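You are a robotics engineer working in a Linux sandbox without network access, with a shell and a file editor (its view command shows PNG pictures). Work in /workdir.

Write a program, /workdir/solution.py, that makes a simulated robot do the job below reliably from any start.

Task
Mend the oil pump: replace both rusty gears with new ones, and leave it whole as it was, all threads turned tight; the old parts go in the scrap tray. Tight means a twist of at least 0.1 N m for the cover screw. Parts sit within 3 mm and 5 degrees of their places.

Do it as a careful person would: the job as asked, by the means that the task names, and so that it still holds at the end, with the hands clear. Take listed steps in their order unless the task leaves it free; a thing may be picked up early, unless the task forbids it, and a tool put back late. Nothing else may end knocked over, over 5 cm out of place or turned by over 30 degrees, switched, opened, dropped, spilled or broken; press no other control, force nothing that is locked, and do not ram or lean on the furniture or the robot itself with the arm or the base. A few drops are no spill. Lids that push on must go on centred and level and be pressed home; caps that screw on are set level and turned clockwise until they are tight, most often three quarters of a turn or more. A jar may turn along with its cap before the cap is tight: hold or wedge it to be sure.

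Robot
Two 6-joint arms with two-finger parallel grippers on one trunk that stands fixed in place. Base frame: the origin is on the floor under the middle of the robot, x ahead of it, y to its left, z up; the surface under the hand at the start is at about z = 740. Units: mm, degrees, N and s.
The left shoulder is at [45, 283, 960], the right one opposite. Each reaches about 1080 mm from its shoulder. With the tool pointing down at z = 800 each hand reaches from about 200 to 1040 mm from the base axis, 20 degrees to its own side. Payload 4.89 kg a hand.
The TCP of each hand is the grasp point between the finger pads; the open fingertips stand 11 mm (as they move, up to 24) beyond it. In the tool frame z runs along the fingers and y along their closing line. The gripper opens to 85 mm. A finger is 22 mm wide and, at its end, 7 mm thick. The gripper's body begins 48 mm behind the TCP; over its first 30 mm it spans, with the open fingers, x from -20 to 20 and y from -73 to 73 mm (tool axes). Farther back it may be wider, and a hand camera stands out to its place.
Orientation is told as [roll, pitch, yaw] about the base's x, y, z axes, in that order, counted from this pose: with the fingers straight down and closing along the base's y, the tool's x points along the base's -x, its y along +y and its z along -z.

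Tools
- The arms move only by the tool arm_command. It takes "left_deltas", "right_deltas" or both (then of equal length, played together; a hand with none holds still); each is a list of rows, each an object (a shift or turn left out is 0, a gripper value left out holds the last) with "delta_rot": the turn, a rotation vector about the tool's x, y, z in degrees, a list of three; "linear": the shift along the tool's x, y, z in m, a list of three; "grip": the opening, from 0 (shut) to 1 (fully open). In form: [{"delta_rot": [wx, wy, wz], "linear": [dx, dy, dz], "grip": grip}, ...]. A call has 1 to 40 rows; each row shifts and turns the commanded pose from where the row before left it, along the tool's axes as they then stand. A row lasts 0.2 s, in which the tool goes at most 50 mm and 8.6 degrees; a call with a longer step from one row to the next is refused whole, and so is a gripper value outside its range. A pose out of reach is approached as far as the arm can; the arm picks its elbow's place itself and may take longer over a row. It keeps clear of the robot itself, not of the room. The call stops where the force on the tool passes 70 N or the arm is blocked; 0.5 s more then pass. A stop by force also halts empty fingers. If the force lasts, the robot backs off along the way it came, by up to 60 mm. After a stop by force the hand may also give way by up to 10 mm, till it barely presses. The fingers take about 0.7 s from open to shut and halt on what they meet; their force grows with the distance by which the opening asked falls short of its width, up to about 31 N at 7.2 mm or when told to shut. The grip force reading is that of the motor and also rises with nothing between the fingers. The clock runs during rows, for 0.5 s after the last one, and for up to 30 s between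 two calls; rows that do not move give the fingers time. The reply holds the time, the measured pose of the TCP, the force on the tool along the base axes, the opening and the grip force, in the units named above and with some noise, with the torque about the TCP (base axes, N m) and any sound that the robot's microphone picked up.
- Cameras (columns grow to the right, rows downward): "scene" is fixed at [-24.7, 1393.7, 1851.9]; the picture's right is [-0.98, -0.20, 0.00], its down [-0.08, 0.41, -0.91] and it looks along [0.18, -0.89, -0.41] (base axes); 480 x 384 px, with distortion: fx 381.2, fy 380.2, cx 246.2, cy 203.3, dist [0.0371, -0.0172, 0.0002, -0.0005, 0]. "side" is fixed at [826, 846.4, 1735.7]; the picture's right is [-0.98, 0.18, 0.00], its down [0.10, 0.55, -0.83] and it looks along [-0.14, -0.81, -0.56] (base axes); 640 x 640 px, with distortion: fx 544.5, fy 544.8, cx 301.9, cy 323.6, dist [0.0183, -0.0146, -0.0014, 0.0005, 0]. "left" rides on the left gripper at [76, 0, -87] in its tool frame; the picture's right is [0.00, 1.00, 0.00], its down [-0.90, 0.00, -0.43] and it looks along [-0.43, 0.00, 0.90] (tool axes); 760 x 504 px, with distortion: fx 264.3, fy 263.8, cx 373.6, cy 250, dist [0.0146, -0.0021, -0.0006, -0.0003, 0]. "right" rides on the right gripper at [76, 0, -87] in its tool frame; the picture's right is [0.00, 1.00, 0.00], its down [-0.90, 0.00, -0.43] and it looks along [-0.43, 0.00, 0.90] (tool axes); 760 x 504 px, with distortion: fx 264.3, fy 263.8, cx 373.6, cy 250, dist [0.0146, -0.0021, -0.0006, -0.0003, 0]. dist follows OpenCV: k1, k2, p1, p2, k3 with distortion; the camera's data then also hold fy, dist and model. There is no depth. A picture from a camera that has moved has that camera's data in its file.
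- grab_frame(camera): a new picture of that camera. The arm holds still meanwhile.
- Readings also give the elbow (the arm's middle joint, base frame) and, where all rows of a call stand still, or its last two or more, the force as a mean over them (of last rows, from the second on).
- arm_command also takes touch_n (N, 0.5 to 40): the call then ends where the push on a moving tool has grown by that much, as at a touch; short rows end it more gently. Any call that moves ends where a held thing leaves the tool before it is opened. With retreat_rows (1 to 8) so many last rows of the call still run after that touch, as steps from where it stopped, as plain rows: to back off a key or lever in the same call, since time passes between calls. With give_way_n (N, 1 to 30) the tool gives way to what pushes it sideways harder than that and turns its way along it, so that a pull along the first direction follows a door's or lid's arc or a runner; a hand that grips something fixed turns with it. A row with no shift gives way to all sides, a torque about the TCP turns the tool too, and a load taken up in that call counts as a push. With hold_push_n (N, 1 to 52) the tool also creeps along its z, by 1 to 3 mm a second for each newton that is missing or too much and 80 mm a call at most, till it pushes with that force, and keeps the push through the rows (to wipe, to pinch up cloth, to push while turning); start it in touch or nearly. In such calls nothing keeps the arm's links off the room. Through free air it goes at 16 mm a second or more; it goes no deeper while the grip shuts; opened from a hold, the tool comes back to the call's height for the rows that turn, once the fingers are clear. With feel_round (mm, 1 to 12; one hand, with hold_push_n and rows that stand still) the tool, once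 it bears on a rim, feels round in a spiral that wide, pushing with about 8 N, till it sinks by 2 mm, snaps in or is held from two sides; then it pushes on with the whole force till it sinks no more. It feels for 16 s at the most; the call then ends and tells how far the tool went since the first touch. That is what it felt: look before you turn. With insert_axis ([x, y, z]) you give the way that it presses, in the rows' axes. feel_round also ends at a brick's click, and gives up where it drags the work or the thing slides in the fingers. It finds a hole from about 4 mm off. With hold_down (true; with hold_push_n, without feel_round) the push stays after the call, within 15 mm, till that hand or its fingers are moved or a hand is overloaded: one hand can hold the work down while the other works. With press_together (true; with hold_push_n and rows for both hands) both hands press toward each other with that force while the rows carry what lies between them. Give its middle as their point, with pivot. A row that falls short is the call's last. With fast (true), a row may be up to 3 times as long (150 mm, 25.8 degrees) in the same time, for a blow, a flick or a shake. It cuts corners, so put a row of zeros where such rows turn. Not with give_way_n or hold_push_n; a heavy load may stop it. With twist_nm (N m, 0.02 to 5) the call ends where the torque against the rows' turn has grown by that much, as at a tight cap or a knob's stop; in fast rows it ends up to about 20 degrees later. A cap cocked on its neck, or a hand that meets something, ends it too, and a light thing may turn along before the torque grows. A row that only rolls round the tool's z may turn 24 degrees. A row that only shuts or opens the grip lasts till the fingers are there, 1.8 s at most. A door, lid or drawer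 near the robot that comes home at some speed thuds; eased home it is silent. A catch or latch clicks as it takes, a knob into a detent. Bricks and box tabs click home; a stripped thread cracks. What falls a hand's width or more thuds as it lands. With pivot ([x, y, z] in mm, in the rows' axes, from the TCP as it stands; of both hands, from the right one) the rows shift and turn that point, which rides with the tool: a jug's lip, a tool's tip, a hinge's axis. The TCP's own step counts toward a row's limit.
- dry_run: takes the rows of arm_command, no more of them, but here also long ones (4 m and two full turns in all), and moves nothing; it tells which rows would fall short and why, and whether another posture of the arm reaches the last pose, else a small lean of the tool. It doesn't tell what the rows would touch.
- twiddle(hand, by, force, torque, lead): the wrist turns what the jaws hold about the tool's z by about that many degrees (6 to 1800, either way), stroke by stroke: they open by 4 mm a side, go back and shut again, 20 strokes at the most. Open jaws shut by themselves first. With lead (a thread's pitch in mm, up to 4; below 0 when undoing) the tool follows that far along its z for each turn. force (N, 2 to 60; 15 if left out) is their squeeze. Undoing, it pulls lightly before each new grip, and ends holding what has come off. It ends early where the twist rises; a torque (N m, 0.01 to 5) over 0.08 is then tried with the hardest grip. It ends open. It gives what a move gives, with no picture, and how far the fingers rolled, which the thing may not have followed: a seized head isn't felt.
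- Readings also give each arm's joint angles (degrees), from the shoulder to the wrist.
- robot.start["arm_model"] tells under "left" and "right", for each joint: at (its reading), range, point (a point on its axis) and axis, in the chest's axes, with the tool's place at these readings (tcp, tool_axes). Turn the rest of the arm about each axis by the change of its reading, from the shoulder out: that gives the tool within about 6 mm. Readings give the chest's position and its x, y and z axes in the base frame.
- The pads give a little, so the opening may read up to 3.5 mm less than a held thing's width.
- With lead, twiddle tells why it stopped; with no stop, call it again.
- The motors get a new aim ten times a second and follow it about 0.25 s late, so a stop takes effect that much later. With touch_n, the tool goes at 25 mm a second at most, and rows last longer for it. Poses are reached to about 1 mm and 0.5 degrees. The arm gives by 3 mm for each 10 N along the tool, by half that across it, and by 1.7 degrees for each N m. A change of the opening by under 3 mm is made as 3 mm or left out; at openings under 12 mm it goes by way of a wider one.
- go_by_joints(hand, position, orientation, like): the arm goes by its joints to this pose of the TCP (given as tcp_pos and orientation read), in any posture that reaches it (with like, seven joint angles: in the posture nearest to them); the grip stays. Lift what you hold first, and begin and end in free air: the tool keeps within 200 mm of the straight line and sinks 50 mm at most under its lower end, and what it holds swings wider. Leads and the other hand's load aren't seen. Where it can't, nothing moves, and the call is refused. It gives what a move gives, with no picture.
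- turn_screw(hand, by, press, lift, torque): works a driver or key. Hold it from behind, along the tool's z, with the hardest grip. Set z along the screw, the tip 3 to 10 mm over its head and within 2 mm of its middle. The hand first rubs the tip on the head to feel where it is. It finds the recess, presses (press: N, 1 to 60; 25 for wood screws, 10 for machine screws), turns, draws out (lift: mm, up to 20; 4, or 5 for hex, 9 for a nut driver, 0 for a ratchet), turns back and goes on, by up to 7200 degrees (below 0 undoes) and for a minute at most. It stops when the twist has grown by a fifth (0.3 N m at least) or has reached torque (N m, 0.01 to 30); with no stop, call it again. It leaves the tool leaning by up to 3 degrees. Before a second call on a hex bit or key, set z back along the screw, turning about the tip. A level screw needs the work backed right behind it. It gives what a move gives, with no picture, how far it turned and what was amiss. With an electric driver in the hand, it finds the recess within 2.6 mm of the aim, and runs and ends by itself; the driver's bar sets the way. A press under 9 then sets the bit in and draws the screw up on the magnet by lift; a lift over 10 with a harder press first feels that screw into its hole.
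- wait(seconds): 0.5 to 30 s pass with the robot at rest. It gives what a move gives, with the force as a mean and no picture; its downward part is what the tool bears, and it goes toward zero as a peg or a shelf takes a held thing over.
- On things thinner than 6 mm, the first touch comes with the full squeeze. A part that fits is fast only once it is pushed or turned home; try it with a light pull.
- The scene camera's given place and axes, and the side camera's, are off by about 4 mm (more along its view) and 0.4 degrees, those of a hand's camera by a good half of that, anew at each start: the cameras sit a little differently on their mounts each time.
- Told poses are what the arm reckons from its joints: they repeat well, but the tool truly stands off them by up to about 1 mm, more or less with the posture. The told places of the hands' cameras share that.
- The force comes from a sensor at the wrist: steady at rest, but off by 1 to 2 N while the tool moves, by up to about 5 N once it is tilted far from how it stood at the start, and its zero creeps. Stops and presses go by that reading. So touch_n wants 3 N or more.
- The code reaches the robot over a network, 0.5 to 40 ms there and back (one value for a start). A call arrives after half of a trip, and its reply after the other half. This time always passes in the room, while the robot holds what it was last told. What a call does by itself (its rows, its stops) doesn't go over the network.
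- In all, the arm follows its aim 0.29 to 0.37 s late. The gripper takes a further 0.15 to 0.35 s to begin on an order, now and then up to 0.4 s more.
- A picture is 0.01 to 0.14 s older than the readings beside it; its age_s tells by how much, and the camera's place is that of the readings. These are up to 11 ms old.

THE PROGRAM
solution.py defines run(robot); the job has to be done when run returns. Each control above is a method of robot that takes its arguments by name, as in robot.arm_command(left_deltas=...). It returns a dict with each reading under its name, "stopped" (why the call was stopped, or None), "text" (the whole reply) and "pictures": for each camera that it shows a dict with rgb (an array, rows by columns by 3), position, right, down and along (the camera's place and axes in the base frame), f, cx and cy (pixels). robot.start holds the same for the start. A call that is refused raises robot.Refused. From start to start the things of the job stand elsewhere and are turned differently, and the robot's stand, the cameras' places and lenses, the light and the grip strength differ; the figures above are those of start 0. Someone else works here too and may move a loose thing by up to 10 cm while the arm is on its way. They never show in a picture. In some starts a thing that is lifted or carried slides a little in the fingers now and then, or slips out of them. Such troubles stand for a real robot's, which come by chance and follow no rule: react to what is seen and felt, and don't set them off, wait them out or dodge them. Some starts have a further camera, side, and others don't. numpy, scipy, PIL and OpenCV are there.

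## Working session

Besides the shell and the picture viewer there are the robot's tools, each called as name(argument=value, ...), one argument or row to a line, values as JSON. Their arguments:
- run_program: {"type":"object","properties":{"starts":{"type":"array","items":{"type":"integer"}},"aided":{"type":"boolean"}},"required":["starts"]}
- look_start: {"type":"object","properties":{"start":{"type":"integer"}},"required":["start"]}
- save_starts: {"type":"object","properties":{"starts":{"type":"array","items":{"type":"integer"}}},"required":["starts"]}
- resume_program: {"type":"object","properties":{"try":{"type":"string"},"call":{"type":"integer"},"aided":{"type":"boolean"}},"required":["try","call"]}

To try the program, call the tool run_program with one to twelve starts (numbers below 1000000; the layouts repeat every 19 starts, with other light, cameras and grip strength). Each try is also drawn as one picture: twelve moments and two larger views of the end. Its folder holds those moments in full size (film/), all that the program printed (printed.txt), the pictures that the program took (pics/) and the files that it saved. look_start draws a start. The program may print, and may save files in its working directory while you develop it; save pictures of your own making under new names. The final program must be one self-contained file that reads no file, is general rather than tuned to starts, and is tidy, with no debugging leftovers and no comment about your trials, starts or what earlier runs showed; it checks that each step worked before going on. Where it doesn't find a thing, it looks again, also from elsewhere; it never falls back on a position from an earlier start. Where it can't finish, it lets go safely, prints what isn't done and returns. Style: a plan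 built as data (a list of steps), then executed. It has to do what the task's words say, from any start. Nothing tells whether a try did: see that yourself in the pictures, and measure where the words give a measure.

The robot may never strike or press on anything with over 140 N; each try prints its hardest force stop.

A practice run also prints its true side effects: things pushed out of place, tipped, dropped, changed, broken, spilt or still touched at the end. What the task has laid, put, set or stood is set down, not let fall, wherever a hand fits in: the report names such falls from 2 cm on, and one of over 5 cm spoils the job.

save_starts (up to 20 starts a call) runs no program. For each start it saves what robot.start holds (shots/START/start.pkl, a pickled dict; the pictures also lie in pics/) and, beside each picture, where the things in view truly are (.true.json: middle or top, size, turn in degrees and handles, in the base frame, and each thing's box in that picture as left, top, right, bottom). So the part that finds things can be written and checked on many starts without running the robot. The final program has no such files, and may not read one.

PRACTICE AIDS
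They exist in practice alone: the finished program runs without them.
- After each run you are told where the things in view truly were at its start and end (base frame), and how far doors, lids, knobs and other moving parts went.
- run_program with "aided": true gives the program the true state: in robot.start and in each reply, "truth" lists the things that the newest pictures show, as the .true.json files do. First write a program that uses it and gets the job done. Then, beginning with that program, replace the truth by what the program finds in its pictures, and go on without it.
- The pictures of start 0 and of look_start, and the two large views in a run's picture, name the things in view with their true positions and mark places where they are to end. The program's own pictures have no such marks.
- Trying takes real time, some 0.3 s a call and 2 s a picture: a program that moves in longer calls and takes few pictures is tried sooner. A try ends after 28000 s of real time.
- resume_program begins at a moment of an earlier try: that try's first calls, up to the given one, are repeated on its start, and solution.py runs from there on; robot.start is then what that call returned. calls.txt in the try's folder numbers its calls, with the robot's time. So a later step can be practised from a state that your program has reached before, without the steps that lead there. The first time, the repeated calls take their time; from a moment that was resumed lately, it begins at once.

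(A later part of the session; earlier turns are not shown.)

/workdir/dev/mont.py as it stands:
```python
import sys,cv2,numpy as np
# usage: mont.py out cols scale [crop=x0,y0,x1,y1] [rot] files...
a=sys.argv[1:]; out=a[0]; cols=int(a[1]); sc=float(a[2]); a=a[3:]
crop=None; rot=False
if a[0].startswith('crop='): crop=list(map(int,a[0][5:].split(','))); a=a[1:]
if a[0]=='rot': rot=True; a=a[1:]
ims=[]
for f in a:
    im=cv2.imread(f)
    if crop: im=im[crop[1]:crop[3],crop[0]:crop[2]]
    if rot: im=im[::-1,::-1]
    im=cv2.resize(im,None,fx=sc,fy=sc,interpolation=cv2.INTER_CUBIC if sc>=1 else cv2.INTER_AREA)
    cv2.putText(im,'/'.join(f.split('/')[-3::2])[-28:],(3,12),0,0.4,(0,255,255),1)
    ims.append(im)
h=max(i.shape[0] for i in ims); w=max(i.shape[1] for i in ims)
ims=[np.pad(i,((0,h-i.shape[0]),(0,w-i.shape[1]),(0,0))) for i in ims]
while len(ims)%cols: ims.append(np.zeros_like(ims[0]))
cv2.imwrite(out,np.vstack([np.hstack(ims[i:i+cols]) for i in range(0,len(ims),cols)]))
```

run_program(
  starts=[200,201,202,203,204,205,206,207,208,209,210,211],
  aided=false,
)

```text
start 200: the program ran to its end; ended at 1024 s after 375 calls; force stops 0; side effects: none; picture: runs/032_start200/film.png
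truly, at the start (base frame, mm): new gear middle [974.0, 139.0, 768.0], turned 20.0 degrees; new gear middle [699.0, 85.0, 768.0], turned 6.0 degrees; pump cover middle [725.0, -38.0, 810.0], turned -135.0 degrees; cover screw middle [738.0, 7.0, 800.0], turned -135.0 degrees; cover screw middle [770.0, -26.0, 800.0], turned -135.0 degrees; cover screw middle [697.0, -66.0, 800.0], turned -135.0 degrees; scrap tray top [548.0, -155.0, 744.0], turned -112.0 degrees; stubby screwdriver middle [791.0, 211.0, 756.0], turned -121.0 degrees; scrap tray middle [548.0, -155.0, 755.0], turned -112.0 degrees; leaflet middle [860.0, -192.0, 873.0], turned -132.0 degrees; screw block middle [823.0, 107.0, 747.0], turned -131.0 degrees; gear block middle [891.0, 64.0, 755.0], turned -135.0 degrees; precombustion cup middle [940.0, 333.0, 749.0], turned -75.0 degrees; precombustion cup middle [995.0, 373.0, 749.0], turned -155.0 degrees
truly, at the end (base frame, mm): new gear middle [718.0, -46.0, 784.0], turned 30.0 degrees; new gear middle [739.0, -25.0, 784.0], turned 45.0 degrees; pump cover middle [726.0, -39.0, 810.0], turned -135.0 degrees; cover screw middle [738.0, 7.0, 800.0], turned 74.0 degrees; cover screw middle [770.0, -26.0, 800.0], turned 88.0 degrees; cover screw middle [697.0, -66.0, 800.0], turned 84.0 degrees; rusty gear middle [520.0, -140.0, 762.0], turned -110.0 degrees; rusty gear middle [580.0, -157.0, 761.0], turned -26.0 degrees; scrap tray top [548.0, -155.0, 744.0], turned -112.0 degrees; stubby screwdriver middle [793.0, 209.0, 756.0], turned -123.0 degrees; screw block middle [823.0, 107.0, 747.0], turned -131.0 degrees; precombustion cup middle [940.0, 333.0, 749.0], turned -75.0 degrees; gear block middle [891.0, 64.0, 755.0], turned -135.0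 degrees; scrap tray middle [548.0, -155.0, 755.0], turned -112.0 degrees; leaflet middle [860.0, -192.0, 873.0], turned -132.0 degrees; precombustion cup middle [995.0, 373.0, 749.0], turned -155.0 degrees
The pump is mended.

start 201: the program ran to its end; ended at 1002 s after 390 calls; force stops 0; side effects: none; picture: runs/032_start201/film.png
truly, at the start (base frame, mm): new gear middle [719.0, 66.0, 768.0], turned -166.0 degrees; new gear middle [1043.0, 87.0, 768.0], turned -140.0 degrees; pump cover middle [761.0, -74.0, 810.0], turned -135.0 degrees; cover screw middle [733.0, -102.0, 800.0], turned -135.0 degrees; scrap tray top [574.0, -191.0, 744.0], turned -161.0 degrees; scrap tray middle [574.0, -191.0, 755.0], turned -161.0 degrees; leaflet middle [911.0, -205.0, 873.0], turned -132.0 degrees
truly, at the end (base frame, mm): new gear middle [774.0, -60.0, 784.0], turned -135.0 degrees; new gear middle [753.0, -82.0, 784.0], turned -116.0 degrees; pump cover middle [761.0, -74.0, 810.0], turned -135.0 degrees; cover screw middle [773.0, -29.0, 800.0], turned 93.0 degrees; cover screw middle [805.0, -62.0, 800.0], turned 72.0 degrees; cover screw middle [733.0, -102.0, 800.0], turned 67.0 degrees; rusty gear middle [565.0, -162.0, 762.0], turned -164.0 degrees; rusty gear middle [581.0, -218.0, 761.0], turned 18.0 degrees; scrap tray top [572.0, -192.0, 744.0], turned -162.0 degrees; stubby screwdriver middle [866.0, 175.0, 756.0], turned -116.0 degrees; screw block middle [864.0, 68.0, 747.0], turned -139.0 degrees; precombustion cup middle [975.0, 298.0, 749.0], turned -75.0 degrees; gear block middle [911.0, 20.0, 755.0], turned -135.0 degrees; scrap tray middle [572.0, -192.0, 755.0], turned -162.0 degrees; precombustion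 cup middle [1030.0, 337.0, 749.0], turned -155.0 degrees; leaflet middle [911.0, -205.0, 873.0], turned -132.0 degrees
scrap rusty gear 2: a rusty gear slipped out of the left hand
The pump is mended.

start 202: the program ran to its end; ended at 998 s after 367 calls; force stops 0; side effects: none; picture: runs/032_start202/film.png
truly, at the start (base frame, mm): new gear middle [729.0, 101.0, 768.0], turned 25.0 degrees; new gear middle [623.0, 17.0, 768.0], turned 117.0 degrees; pump cover middle [725.0, -38.0, 810.0], turned -135.0 degrees; cover screw middle [738.0, 6.0, 800.0], turned -135.0 degrees; cover screw middle [770.0, -26.0, 800.0], turned -135.0 degrees; cover screw middle [697.0, -66.0, 800.0], turned -135.0 degrees; scrap tray top [561.0, -93.0, 744.0], turned -164.0 degrees; stubby screwdriver middle [792.0, 208.0, 756.0], turned -96.0 degrees; leaflet middle [826.0, -224.0, 873.0], turned -133.0 degrees; screw block middle [821.0, 104.0, 747.0], turned -140.0 degrees; scrap tray middle [561.0, -93.0, 755.0], turned -164.0 degrees; rod heater timer middle [800.0, -764.0, 1050.0], turned to 0.0 degrees (shut 0.0, open 90.0); gear block middle [920.0, 91.0, 755.0], turned -139.0 degrees
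truly, at the end (base frame, mm): new gear middle [717.0, -46.0, 784.0], turned 171.0 degrees; pump cover middle [725.0, -38.0, 810.0], turned -136.0 degrees; cover screw middle [738.0, 6.0, 800.0], turned 86.0 degrees; cover screw middle [770.0, -26.0, 800.0], turned 73.0 degrees; cover screw middle [697.0, -66.0, 800.0], turned 69.0 degrees; rusty gear middle [560.0, -56.0, 761.0], turned 107.0 degrees; rusty gear middle [576.0, -122.0, 761.0], turned -74.0 degrees; scrap tray top [561.0, -93.0, 744.0], turned -164.0 degrees; stubby screwdriver middle [795.0, 211.0, 756.0], turned -98.0 degrees; screw block middle [821.0, 104.0, 747.0], turned -140.0 degrees; leaflet middle [826.0, -224.0, 873.0], turned -133.0 degrees; precombustion cup middle [940.0, 333.0, 749.0], turned -75.0 degrees; gear block middle [920.0, 91.0, 755.0], turned -139.0 degrees; precombustion cup middle [995.0, 372.0, 749.0], turned -155.0 degrees; scrap tray middle [561.0, -93.0, 755.0], turned -164.0 degrees
truly, parts that move: rod heater timer turns from 0 (shut) to 90 (open) degrees: 0 at the start, 0 to 0 on the way, 0 at the end
The pump is mended.

start 203: the program ran to its end; ended at 1117 s after 437 calls; force stops 0; side effects: none; picture: runs/032_start203/film.png
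truly, at the start (base frame, mm): new gear middle [1012.0, 200.0, 768.0], turned 13.0 degrees; new gear middle [741.0, 24.0, 768.0], turned 135.0 degrees; pump cover middle [796.0, -38.0, 810.0], turned -135.0 degrees; cover screw middle [768.0, -66.0, 800.0], turned -135.0 degrees; scrap tray top [642.0, -77.0, 744.0], turned -150.0 degrees; scrap tray middle [642.0, -77.0, 755.0], turned -150.0 degrees
truly, at the end (base frame, mm): new gear middle [810.0, -25.0, 784.0], turned 45.0 degrees; new gear middle [788.0, -46.0, 784.0], turned -9.0 degrees; pump cover middle [797.0, -38.0, 810.0], turned -135.0 degrees; cover screw middle [808.0, 6.0, 800.0], turned 76.0 degrees; cover screw middle [841.0, -26.0, 800.0], turned 75.0 degrees; cover screw middle [768.0, -66.0, 800.0], turned 91.0 degrees; rusty gear middle [628.0, -43.0, 761.0], turned 124.0 degrees; rusty gear middle [665.0, -104.0, 761.0], turned -51.0 degrees; scrap tray top [642.0, -77.0, 744.0], turned -150.0 degrees; stubby screwdriver middle [846.0, 197.0, 756.0], turned -107.0 degrees; leaflet middle [880.0, -254.0, 873.0], turned -137.0 degrees; screw block middle [903.0, 96.0, 747.0], turned -138.0 degrees; precombustion cup middle [1011.0, 333.0, 749.0], turned -75.0 degrees; gear block middle [1024.0, 30.0, 755.0], turned -122.0 degrees; scrap tray middle [642.0, -77.0, 755.0], turned -150.0 degrees; precombustion cup middle [1065.0, 372.0, 749.0], turned -155.0 degrees
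fit new gear 1: the left hand did not get hold of a new gear
The pump is mended.

start 204: the program ran to its end; ended at 977 s after 358 calls; force stops 0; side effects: none; picture: runs/032_start204/film.png
truly, at the start (base frame, mm): new gear middle [886.0, 16.0, 768.0], turned 109.0 degrees; new gear middle [1024.0, 296.0, 768.0], turned 132.0 degrees; pump cover middle [796.0, 33.0, 810.0], turned -135.0 degrees; cover screw middle [808.0, 77.0, 800.0], turned -135.0 degrees; cover screw middle [841.0, 45.0, 800.0], turned -135.0 degrees; cover screw middle [768.0, 4.0, 800.0], turned -135.0 degrees; scrap tray top [651.0, -36.0, 744.0], turned -148.0 degrees; leaflet middle [948.0, -123.0, 873.0], turned -136.0 degrees; scrap tray middle [651.0, -36.0, 755.0], turned -148.0 degrees; stubby screwdriver middle [753.0, 152.0, 756.0], turned -162.0 degrees
truly, at the end (base frame, mm): new gear middle [810.0, 46.0, 784.0], turned 153.0 degrees; new gear middle [788.0, 25.0, 784.0], turned 135.0 degrees; pump cover middle [796.0, 33.0, 810.0], turned -135.0 degrees; cover screw middle [808.0, 77.0, 800.0], turned 96.0 degrees; cover screw middle [841.0, 45.0, 800.0], turned 87.0 degrees; cover screw middle [768.0, 4.0, 800.0], turned 75.0 degrees; rusty gear middle [635.0, -1.0, 761.0], turned 130.0 degrees; rusty gear middle [677.0, -57.0, 761.0], turned -58.0 degrees; scrap tray top [651.0, -36.0, 744.0], turned -148.0 degrees; stubby screwdriver middle [755.0, 150.0, 756.0], turned -164.0 degrees; screw block middle [899.0, 215.0, 747.0], turned -146.0 degrees; gear block middle [961.0, 111.0, 755.0], turned -146.0 degrees; scrap tray middle [651.0, -36.0, 755.0], turned -148.0 degrees; leaflet middle [948.0, -123.0, 873.0], turned -136.0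 degrees; precombustion cup middle [1011.0, 404.0, 749.0], turned -75.0 degrees
The pump is mended.

start 205: the program ran to its end; ended at 988 s after 381 calls; force stops 0; side effects: none; picture: runs/032_start205/film.png
truly, at the start (base frame, mm): new gear middle [789.0, 145.0, 768.0], turned -141.0 degrees; new gear middle [743.0, 78.0, 768.0], turned 14.0 degrees; pump cover middle [796.0, 33.0, 810.0], turned -135.0 degrees; cover screw middle [808.0, 77.0, 800.0], turned -135.0 degrees; cover screw middle [841.0, 45.0, 800.0], turned -135.0 degrees; cover screw middle [768.0, 4.0, 800.0], turned -135.0 degrees; scrap tray top [640.0, -98.0, 744.0], turned -128.0 degrees; scrap tray middle [640.0, -98.0, 755.0], turned -128.0 degrees; stubby screwdriver middle [840.0, 277.0, 756.0], turned -118.0 degrees; screw block middle [912.0, 205.0, 747.0], turned -131.0 degrees; leaflet middle [940.0, -96.0, 873.0], turned -133.0 degrees; precombustion cup middle [1011.0, 404.0, 749.0], turned -75.0 degrees
truly, at the end (base frame, mm): new gear middle [810.0, 46.0, 784.0], turned -135.0 degrees; new gear middle [788.0, 25.0, 784.0], turned 27.0 degrees; pump cover middle [796.0, 33.0, 810.0], turned -135.0 degrees; cover screw middle [808.0, 77.0, 800.0], turned -84.0 degrees; cover screw middle [841.0, 45.0, 800.0], turned 91.0 degrees; cover screw middle [768.0, 4.0, 800.0], turned 90.0 degrees; rusty gear middle [621.0, -80.0, 761.0], turned -35.0 degrees; rusty gear middle [667.0, -115.0, 761.0], turned -41.0 degrees; scrap tray top [640.0, -98.0, 744.0], turned -128.0 degrees; stubby screwdriver middle [844.0, 277.0, 756.0], turned -118.0 degrees; screw block middle [912.0, 205.0, 747.0], turned -131.0 degrees; scrap tray middle [640.0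, -98.0, 755.0], turned -128.0 degrees; precombustion cup middle [1011.0, 404.0, 749.0], turned -75.0 degrees; gear block middle [954.0, 124.0, 755.0], turned -135.0 degrees; leaflet middle [940.0, -96.0, 873.0], turned -133.0 degrees; precombustion cup middle [1065.0, 443.0, 749.0], turned -155.0 degrees
The pump is mended.

start 206: the program ran to its end; ended at 1103 s after 424 calls; force stops 0; side effects: none; picture: runs/032_start206/film.png
truly, at the start (base frame, mm): new gear middle [912.0, 52.0, 768.0], turned 24.0 degrees; new gear middle [772.0, 151.0, 768.0], turned -136.0 degrees; pump cover middle [796.0, 33.0, 810.0], turned -135.0 degrees; cover screw middle [808.0, 77.0, 800.0], turned -135.0 degrees; cover screw middle [841.0, 45.0, 800.0], turned -135.0 degrees; cover screw middle [768.0, 4.0, 800.0], turned -135.0 degrees; scrap tray top [695.0, -86.0, 744.0], turned -133.0 degrees; scrap tray middle [695.0, -86.0, 755.0], turned -133.0 degrees; stubby screwdriver middle [873.0, 276.0, 756.0], turned -153.0 degrees
truly, at the end (base frame, mm): new gear middle [788.0, 24.0, 784.0], turned 63.0 degrees; new gear middle [810.0, 46.0, 784.0], turned -99.0 degrees; pump cover middle [796.0, 32.0, 810.0], turned -135.0 degrees; cover screw middle [808.0, 77.0, 800.0], turned 102.0 degrees; cover screw middle [841.0, 45.0, 800.0], turned 80.0 degrees; cover screw middle [768.0, 4.0, 800.0], turned 95.0 degrees; rusty gear middle [672.0, -58.0, 761.0], turned 143.0 degrees; rusty gear middle [723.0, -104.0, 761.0], turned -45.0 degrees; scrap tray top [695.0, -86.0, 744.0], turned -133.0 degrees; stubby screwdriver middle [875.0, 273.0, 756.0], turned -155.0 degrees; screw block middle [933.0, 222.0, 747.0], turned -131.0 degrees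; precombustion cup middle [1011.0, 404.0, 749.0], turned -75.0 degrees; gear block middle [985.0, 133.0, 755.0], turned -129.0 degrees; scrap tray middle [695.0, -86.0, 755.0], turned -133.0 degrees; leaflet middle [939.0, -128.0, 873.0], turned -136.0 degrees; precombustion cup middle [1065.0, 443.0, 749.0], turned -155.0 degrees
fit new gear 1: the gear did not go in
The pump is mended.

start 207: the program ran to its end; ended at 1069 s after 386 calls; force stops 0; side effects: none; picture: runs/032_start207/film.png
truly, at the start (base frame, mm): new gear middle [756.0, 63.0, 768.0], turned 125.0 degrees; new gear middle [829.0, 136.0, 768.0], turned -124.0 degrees; pump cover middle [867.0, 33.0, 810.0], turned -135.0 degrees; cover screw middle [879.0, 77.0, 800.0], turned -135.0 degrees; cover screw middle [911.0, 45.0, 800.0], turned -135.0 degrees; cover screw middle [839.0, 4.0, 800.0], turned -135.0 degrees; scrap tray top [684.0, -20.0, 744.0], turned -142.0 degrees; scrap tray middle [684.0, -20.0, 755.0], turned -142.0 degrees
truly, at the end (base frame, mm): new gear middle [859.0, 25.0, 784.0], turned 171.0 degrees; new gear middle [881.0, 47.0, 784.0], turned -99.0 degrees; pump cover middle [867.0, 33.0, 810.0], turned -135.0 degrees; cover screw middle [879.0, 77.0, 800.0], turned 82.0 degrees; cover screw middle [911.0, 45.0, 800.0], turned 3.0 degrees; cover screw middle [839.0, 4.0, 800.0], turned 76.0 degrees; rusty gear middle [665.0, 11.0, 761.0], turned 132.0 degrees; rusty gear middle [710.0, -46.0, 761.0], turned -50.0 degrees; scrap tray top [684.0, -20.0, 744.0], turned -142.0 degrees; stubby screwdriver middle [917.0, 276.0, 756.0], turned -132.0 degrees; screw block middle [945.0, 196.0, 747.0], turned -133.0 degrees;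 precombustion cup middle [1081.0, 404.0, 749.0], turned -75.0 degrees; gear block middle [1041.0, 136.0, 755.0], turned -141.0 degrees; precombustion cup middle [1136.0, 443.0, 749.0], turned -155.0 degrees; scrap tray middle [684.0, -20.0, 755.0], turned -142.0 degrees; leaflet middle [1055.0, -76.0, 873.0], turned -133.0 degrees
The pump is mended.

start 208: the program ran to its end; ended at 1002 s after 378 calls; force stops 0; side effects: none; picture: runs/032_start208/film.png
truly, at the start (base frame, mm): new gear middle [811.0, 87.0, 768.0], turned -47.0 degrees; new gear middle [737.0, 61.0, 768.0], turned 136.0 degrees; pump cover middle [796.0, -38.0, 810.0], turned -135.0 degrees; cover screw middle [808.0, 7.0, 800.0], turned -135.0 degrees; cover screw middle [768.0, -66.0, 800.0], turned -135.0 degrees; scrap tray top [628.0, -64.0, 744.0], turned -143.0 degrees; scrap tray middle [628.0, -64.0, 755.0], turned -143.0 degrees; leaflet middle [894.0, -247.0, 873.0], turned -134.0 degrees; stubby screwdriver middle [878.0, 210.0, 756.0], turned -158.0 degrees
truly, at the end (base frame, mm): new gear middle [810.0, -24.0, 784.0], turned -27.0 degrees; new gear middle [788.0, -46.0, 784.0], turned 171.0 degrees; pump cover middle [796.0, -38.0, 810.0], turned -135.0 degrees; cover screw middle [808.0, 7.0, 800.0], turned 76.0 degrees; cover screw middle [841.0, -26.0, 800.0], turned 97.0 degrees; cover screw middle [768.0, -66.0, 800.0], turned 94.0 degrees; rusty gear middle [620.0, -38.0, 761.0], turned -56.0 degrees; rusty gear middle [655.0, -87.0, 761.0], turned -22.0 degrees; scrap tray top [628.0, -64.0, 744.0], turned -143.0 degrees; stubby screwdriver middle [879.0, 208.0, 756.0], turned -159.0 degrees; screw block middle [905.0,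 130.0, 747.0], turned -138.0 degrees; leaflet middle [894.0, -247.0, 873.0], turned -134.0 degrees; precombustion cup middle [1011.0, 333.0, 749.0], turned -75.0 degrees; gear block middle [961.0, 61.0, 755.0], turned -125.0 degrees; precombustion cup middle [1065.0, 373.0, 749.0], turned -155.0 degrees; scrap tray middle [628.0, -64.0, 755.0], turned -143.0 degrees
The pump is mended.

start 209: the program ran to its end; ended at 1000 s after 372 calls; force stops 0; side effects: none; picture: runs/032_start209/film.png
truly, at the start (base frame, mm): new gear middle [673.0, 69.0, 768.0], turned 162.0 degrees; new gear middle [1073.0, 182.0, 768.0], turned 25.0 degrees; pump cover middle [796.0, 33.0, 810.0], turned -135.0 degrees; cover screw middle [808.0, 77.0, 800.0], turned -135.0 degrees; cover screw middle [841.0, 45.0, 800.0], turned -135.0 degrees; cover screw middle [768.0, 4.0, 800.0], turned -135.0 degrees; scrap tray top [618.0, -89.0, 744.0], turned -163.0 degrees; scrap tray middle [618.0, -89.0, 755.0], turned -163.0 degrees; screw block middle [739.0, 163.0, 747.0], turned -142.0 degrees
truly, at the end (base frame, mm): new gear middle [810.0, 46.0, 784.0], turned -172.0 degrees; new gear middle [788.0, 25.0, 784.0], turned 33.0 degrees; pump cover middle [796.0, 33.0, 810.0], turned -135.0 degrees; cover screw middle [808.0, 77.0, 800.0], turned 94.0 degrees; cover screw middle [841.0, 45.0, 800.0], turned 79.0 degrees; cover screw middle [768.0, 4.0, 800.0], turned 100.0 degrees; rusty gear middle [614.0, -66.0, 761.0], turned -79.0 degrees; rusty gear middle [635.0, -116.0, 761.0], turned -72.0 degrees; scrap tray top [618.0, -89.0, 744.0], turned -163.0 degrees; stubby screwdriver middle [871.0, 263.0, 756.0], turned -142.0 degrees;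 gear block middle [950.0, 130.0, 755.0], turned -144.0 degrees; precombustion cup middle [1011.0, 404.0, 749.0], turned -75.0 degrees; scrap tray middle [618.0, -89.0, 755.0], turned -163.0 degrees; screw block middle [739.0, 163.0, 747.0], turned -142.0 degrees; precombustion cup middle [1065.0, 443.0, 749.0], turned -155.0 degrees; leaflet middle [943.0, -101.0, 873.0], turned -137.0 degrees
The pump is mended.

start 210: the program ran to its end; ended at 1103 s after 416 calls; force stops 0; side effects: none; picture: runs/032_start210/film.png
truly, at the start (base frame, mm): new gear middle [708.0, 43.0, 768.0], turned -159.0 degrees; new gear middle [978.0, 203.0, 768.0], turned 134.0 degrees; pump cover middle [761.0, -3.0, 810.0], turned -135.0 degrees; cover screw middle [773.0, 42.0, 800.0], turned -135.0 degrees; cover screw middle [805.0, 9.0, 800.0], turned -135.0 degrees; cover screw middle [733.0, -31.0, 800.0], turned -135.0 degrees; scrap tray top [631.0, -123.0, 744.0], turned -139.0 degrees; stubby screwdriver middle [837.0, 207.0, 756.0], turned -137.0 degrees; screw block middle [870.0, 156.0, 747.0], turned -135.0 degrees; gear block middle [923.0, 106.0, 755.0], turned -139.0 degrees; scrap tray middle [631.0, -123.0, 755.0], turned -139.0 degrees; precombustion cup middle [975.0, 369.0, 749.0], turned -75.0 degrees; leaflet middle [868.0, -171.0, 873.0], turned -136.0 degrees
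truly, at the end (base frame, mm): new gear middle [774.0, 11.0, 784.0], turned -135.0 degrees; new gear middle [753.0, -11.0, 784.0], turned 136.0 degrees; pump cover middle [761.0, -3.0, 810.0], turned -135.0 degrees; cover screw middle [773.0, 42.0, 800.0], turned 167.0 degrees; cover screw middle [805.0, 9.0, 800.0], turned -96.0 degrees; cover screw middle [733.0, -31.0, 800.0], turned 92.0 degrees; rusty gear middle [617.0, -103.0, 761.0], turned -53.0 degrees; rusty gear middle [659.0, -140.0, 761.0], turned -47.0 degrees; scrap tray top [631.0, -123.0, 744.0], turned -139.0 degrees; stubby screwdriver middle [838.0, 205.0, 756.0], turned -139.0 degrees; screw block middle [870.0, 156.0, 747.0], turned -135.0 degrees; gear block middle [923.0, 106.0, 755.0], turned -139.0 degrees; scrap tray middle [631.0, -123.0, 755.0], turned -139.0 degrees; leaflet middle [868.0, -171.0, 873.0], turned -136.0 degrees; precombustion cup middle [975.0, 369.0, 749.0], turned -75.0 degrees; precombustion cup middle [1030.0, 408.0, 749.0], turned -155.0 degrees
start screw 1: the left hand did not get hold of the screwdriver
start screw 1: the left hand did not get hold of the screwdriver
The pump is mended.

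start 211: the program ran to its end; ended at 1217 s after 500 calls; force stops 0; side effects: none; picture: runs/032_start211/film.png
truly, at the start (base frame, mm): new gear middle [1023.0, 128.0, 768.0], turned 175.0 degrees; new gear middle [653.0, -22.0, 768.0], turned -53.0 degrees; pump cover middle [761.0, -74.0, 810.0], turned -135.0 degrees; cover screw middle [773.0, -29.0, 800.0], turned -135.0 degrees; cover screw middle [805.0, -62.0, 800.0], turned -135.0 degrees; cover screw middle [733.0, -102.0, 800.0], turned -135.0 degrees; scrap tray top [629.0, -159.0, 744.0], turned -152.0 degrees; scrap tray middle [629.0, -159.0, 755.0], turned -152.0 degrees; stubby screwdriver middle [746.0, 65.0, 756.0], turned -114.0 degrees; leaflet middle [890.0, -225.0, 873.0], turned -134.0 degrees; screw block middle [875.0, 124.0, 747.0], turned -145.0 degrees
truly, at the end (base frame, mm): new gear middle [753.0, -82.0, 784.0], turned -152.0 degrees; new gear middle [774.0, -60.0, 784.0], turned -28.0 degrees; pump cover middle [761.0, -73.0, 810.0], turned -136.0 degrees; cover screw middle [773.0, -29.0, 800.0], turned -107.0 degrees; cover screw middle [805.0, -62.0, 800.0], turned -90.0 degrees; cover screw middle [733.0, -102.0, 800.0], turned 0.0 degrees; rusty gear middle [616.0, -122.0, 761.0], turned 124.0 degrees; rusty gear middle [641.0, -187.0, 763.0], turned -122.0 degrees; scrap tray top [629.0, -159.0, 744.0], turned -152.0 degrees; screw block middle [875.0, 124.0, 747.0], turned -145.0 degrees; stubby screwdriver middle [782.0, 230.0, 750.0], turned 119.0 degrees; gear block middle [935.0, 50.0, 755.0], turned -134.0 degrees; precombustion cup middle [975.0, 298.0, 749.0], turned -75.0 degrees; scrap tray middle [629.0, -159.0, 755.0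], turned -152.0 degrees; leaflet middle [890.0, -225.0, 873.0], turned -134.0 degrees; precombustion cup middle [1030.0, 337.0, 749.0], turned -155.0 degrees
scrap rusty gear 2: a rusty gear slipped out of the left hand
put the screwdriver back: the screwdriver does not lie in its place
put the screwdriver back: the screwdriver slipped out of the left hand
put the screwdriver back: the screwdriver was not found
put the screwdriver back: the screwdriver was not found
put the screwdriver back: the screwdriver was not found
Not done: put the screwdriver back, draw the hands back
```

```bash
cd /workdir && cat runs/032_start211/printed.txt | cut -c1-200 | tail -20; sed -n '395,460p' runs/032_start211/calls.txt | cut -c1-220; ls runs/032_start211/pics | tail -50 | tr '\n' ' '
```

```text
scrap rusty gear 2: a rusty gear slipped out of the left hand
put the screwdriver back: the screwdriver does not lie in its place
put the screwdriver back: the screwdriver slipped out of the left hand
put the screwdriver back: the screwdriver was not found
put the screwdriver back: the screwdriver was not found
put the screwdriver back: the screwdriver was not found
Not done: put the screwdriver back, draw the hands back
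395 1025.2 s arm_command
396 1026.8 s arm_command
397 1026.8 s grab_frame
398 1029.2 s arm_command
399 1030.7 s arm_command
400 1030.7 s grab_frame
401 1034.0 s arm_command
402 1034.0 s grab_frame
403 1037.7 s arm_command
404 1037.7 s grab_frame
405 1039.0 s arm_command
406 1042.0 s arm_command
407 1043.8 s arm_command
408 1045.4 s arm_command
409 1047.4 s arm_command
410 1049.8 s arm_command
411 1051.2 s arm_command
412 1051.2 s grab_frame
413 1054.8 s arm_command
414 1054.8 s grab_frame
415 1057.9 s arm_command
416 1057.9 s grab_frame
417 1062.1 s arm_command
418 1062.1 s grab_frame
419 1065.5 s arm_command
420 1065.5 s grab_frame
421 1070.2 s arm_command
422 1070.2 s grab_frame
423 1074.2 s arm_command
424 1074.2 s grab_frame
425 1078.3 s arm_command
426 1078.3 s grab_frame
427 1081.9 s arm_command
428 1081.9 s grab_frame
429 1084.9 s arm_command
430 1084.9 s grab_frame
431 1088.9 s arm_command
432 1088.9 s grab_frame
433 1092.4 s arm_command
434 1092.4 s grab_frame
435 1096.6 s arm_command
436 1096.6 s grab_frame
437 1100.0 s arm_command
438 1100.0 s grab_frame
439 1101.8 s arm_command
440 1104.4 s arm_command
441 1104.4 s grab_frame
442 1108.0 s arm_command
443 1108.0 s grab_frame
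444 1111.0 s arm_command
445 1111.0 s grab_frame
446 1115.2 s arm_command
447 1115.2 s grab_frame
448 1118.7 s arm_command
449 1118.7 s grab_frame
450 1123.5 s arm_command
451 1123.5 s grab_frame
452 1127.5 s arm_command
453 1127.5 s grab_frame
454 1131.5 s arm_command
455 1131.5 s grab_frame
456 1135.1 s arm_command
457 1135.1 s grab_frame
458 1138.3 s arm_command
459 1138.3 s grab_frame
460 1142.5 s arm_command
505_left.json 505_left.png 507_left.json 507_left.png 509_left.json 509_left.png 511_left.json 511_left.png 513_left.json 513_left.png 515_left.json 515_left.png 517_left.json 517_left.png 519_left.json 519_left.png 521_left.json 521_left.png 523_left.json 523_left.png 527_left.json 527_left.png 529_left.json 529_left.png 531_left.json 531_left.png 533_left.json 533_left.png 535_left.json 535_left.png 537_left.json 537_left.png 539_left.json 539_left.png 541_left.json 541_left.png 543_left.json 543_left.png 545_left.json 545_left.png 547_left.json 547_left.png 549_left.json 549_left.png 551_left.json 551_left.png 553_left.json 553_left.png 555_left.json 555_left.png 
```

View /workdir/runs/032_start211/film.png

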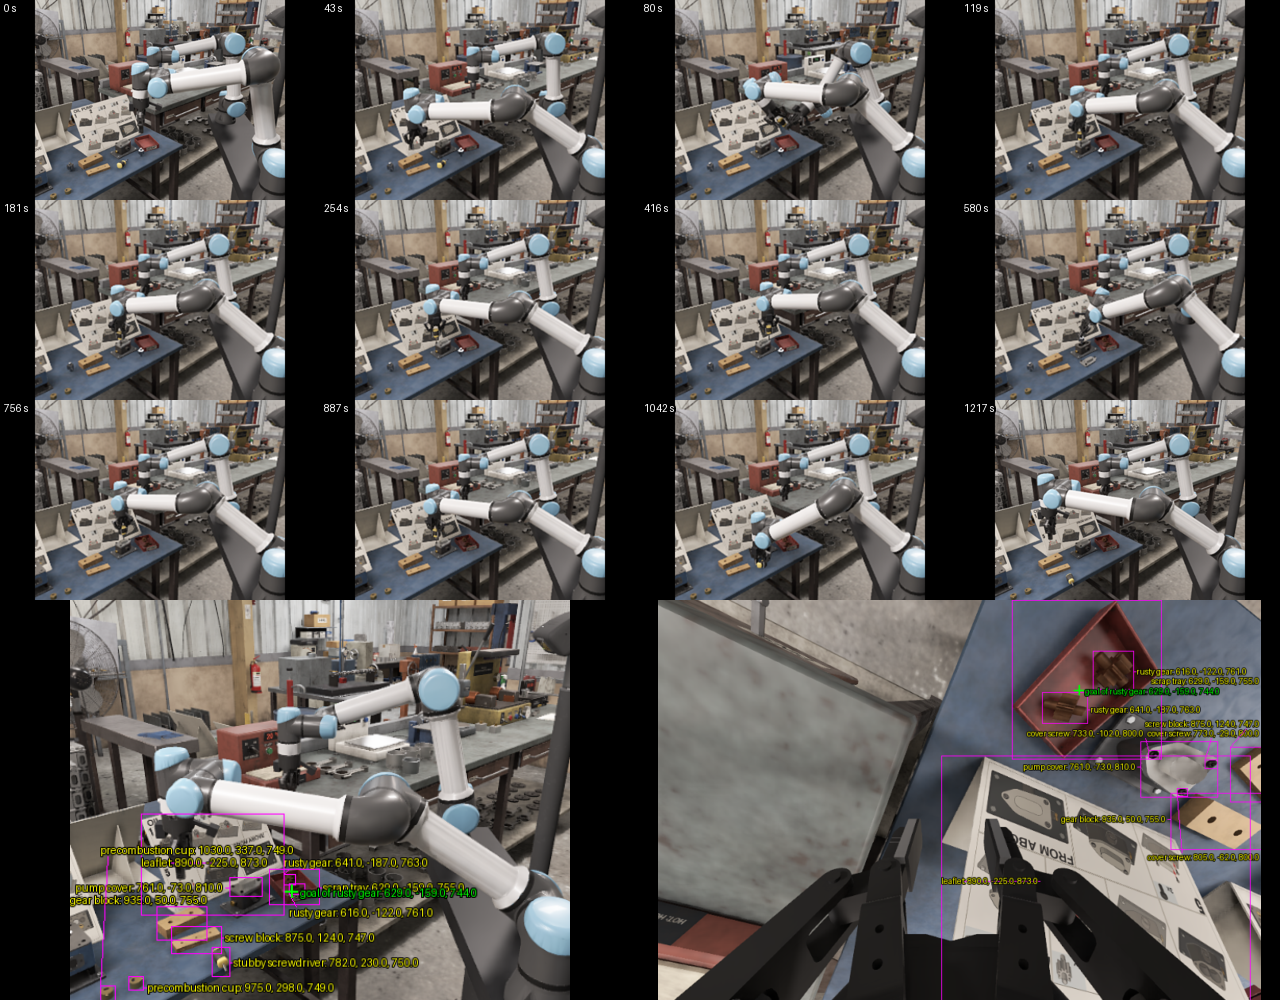

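```bash
cd /workdir && cat dev/show.py; ls runs/032_start211/pics | grep left.png | tr '\n' ' '; ls runs/032_start211 runs/032_start211/film; grep -n grab_frame runs/032_start211/calls.txt | awk '{print $1":"$2}' | tr '\n' ' '
```

```text
"""show.py cols scale [crop=..] RUN:n RUN:n ... -> /tmp/m.png ; n may be a function name"""
import sys,subprocess; sys.path.insert(0,'/workdir/dev')
import log
a=sys.argv[1:]; fs=[]
for x in a[2:]:
    if ':' in x:
        r,ns=x.split(':'); P=log.pics(r)
        for n in ns.split(','):
            fs+=[P[int(n)][0]] if n.isdigit() else [v[0] for k,v in P.items() if v[2]['where'][-2].startswith(n)]
    else: fs.append(x)
subprocess.run(['rm','-f','/tmp/m.png']); subprocess.run(['python3','/workdir/dev/mont.py','/tmp/m.png',a[0],a[1]]+fs)
000_left.png 002_left.png 005_left.png 007_left.png 009_left.png 012_left.png 014_left.png 017_left.png 019_left.png 022_left.png 024_left.png 027_left.png 029_left.png 032_left.png 034_left.png 037_left.png 039_left.png 078_left.png 119_left.png 154_left.png 192_left.png 194_left.png 196_left.png 198_left.png 200_left.png 202_left.png 215_left.png 217_left.png 219_left.png 221_left.png 223_left.png 229_left.png 235_left.png 237_left.png 243_left.png 248_left.png 250_left.png 252_left.png 254_left.png 256_left.png 258_left.png 270_left.png 272_left.png 274_left.png 276_left.png 278_left.png 280_left.png 292_left.png 294_left.png 296_left.png 304_left.png 310_left.png 323_left.png 339_left.png 355_left.png 370_left.png 392_left.png 415_left.png 451_left.png 454_left.png 456_left.png 458_left.png 467_left.png 469_left.png 471_left.png 473_left.png 475_left.png 477_left.png 479_left.png 481_left.png 483_left.png 485_left.png 487_left.png 489_left.png 491_left.png 494_left.png 497_left.png 499_left.png 501_left.png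 503_left.png 505_left.png 507_left.png 509_left.png 511_left.png 513_left.png 515_left.png 517_left.png 519_left.png 521_left.png 523_left.png 527_left.png 529_left.png 531_left.png 533_left.png 535_left.png 537_left.png 539_left.png 541_left.png 543_left.png 545_left.png 547_left.png 549_left.png 551_left.png 553_left.png 555_left.png runs/032_start211:
calls.txt
film
film.png
pics
printed.txt
solution.py

runs/032_start211/film:
00_0s.png
01_43s.png
02_80s.png
03_119s.png
04_181s.png
05_254s.png
06_416s.png
07_580s.png
08_756s.png
09_887s.png
10_1042s.png
11_1217s.png
2:2:2.3 4:4:9.4 6:6:11.3 8:8:13.1 10:10:14.8 12:12:17.6 14:14:20.5 16:16:24.8 18:18:28.8 20:20:32.5 22:22:35.8 24:24:39.5 26:26:43.0 28:28:46.8 30:30:49.6 32:32:52.8 62:62:104.5 91:91:226.1 120:120:347.1 152:152:467.9 154:154:471.4 156:156:473.6 158:158:476.9 160:160:479.5 162:162:481.6 174:174:505.9 176:176:509.3 178:178:512.0 180:180:513.5 182:182:516.7 187:187:525.5 193:193:538.5 195:195:541.5 200:200:550.1 205:205:561.0 207:207:563.7 209:209:565.0 211:211:567.2 213:213:568.7 215:215:572.2 226:226:594.0 228:228:596.9 230:230:598.5 232:232:600.9 234:234:604.4 236:236:607.3 247:247:630.1 249:249:631.9 251:251:634.9 258:258:646.8 264:264:660.0 276:276:682.9 291:291:720.0 306:306:757.1 321:321:793.7 341:341:862.0 363:363:931.5 397:397:1026.8 400:400:1030.7 402:402:1034.0 404:404:1037.7 412:412:1051.2 414:414:1054.8 416:416:1057.9 418:418:1062.1 420:420:1065.5 422:422:1070.2 424:424:1074.2 426:426:1078.3 428:428:1081.9 430:430:1084.9 432:432:1088.9 434:434:1092.4 436:436:1096.6 438:438:1100.0 441:441:1104.4 443:443:1108.0 445:445:1111.0 447:447:1115.2 449:449:1118.7 451:451:1123.5 453:453:1127.5 455:455:1131.5 457:457:1135.1 459:459:1138.3 461:461:1142.5 463:463:1145.9 465:465:1150.2 467:467:1153.5 470:470:1158.0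 472:472:1161.6 474:474:1164.7 476:476:1168.8 478:478:1172.3 480:480:1177.4 482:482:1181.6 484:484:1185.6 486:486:1189.4 488:488:1193.7 490:490:1198.9 492:492:1202.9 494:494:1206.4 496:496:1210.7 498:498:1214.1 
```

```bash
cd /workdir && P=runs/032_start211/pics; python3 dev/mont.py /tmp/m.png 3 0.7 $P/014_left.png $P/017_left.png $P/019_left.png $P/022_left.png $P/024_left.png $P/027_left.png $P/029_left.png $P/032_left.png $P/034_left.png $P/037_left.png $P/039_left.png $P/451_left.png; python3 dev/mont.py /tmp/m2.png 3 0.7 $P/451_left.png $P/454_left.png $P/456_left.png $P/458_left.png $P/467_left.png $P/469_left.png
```

```text
(no output)
```

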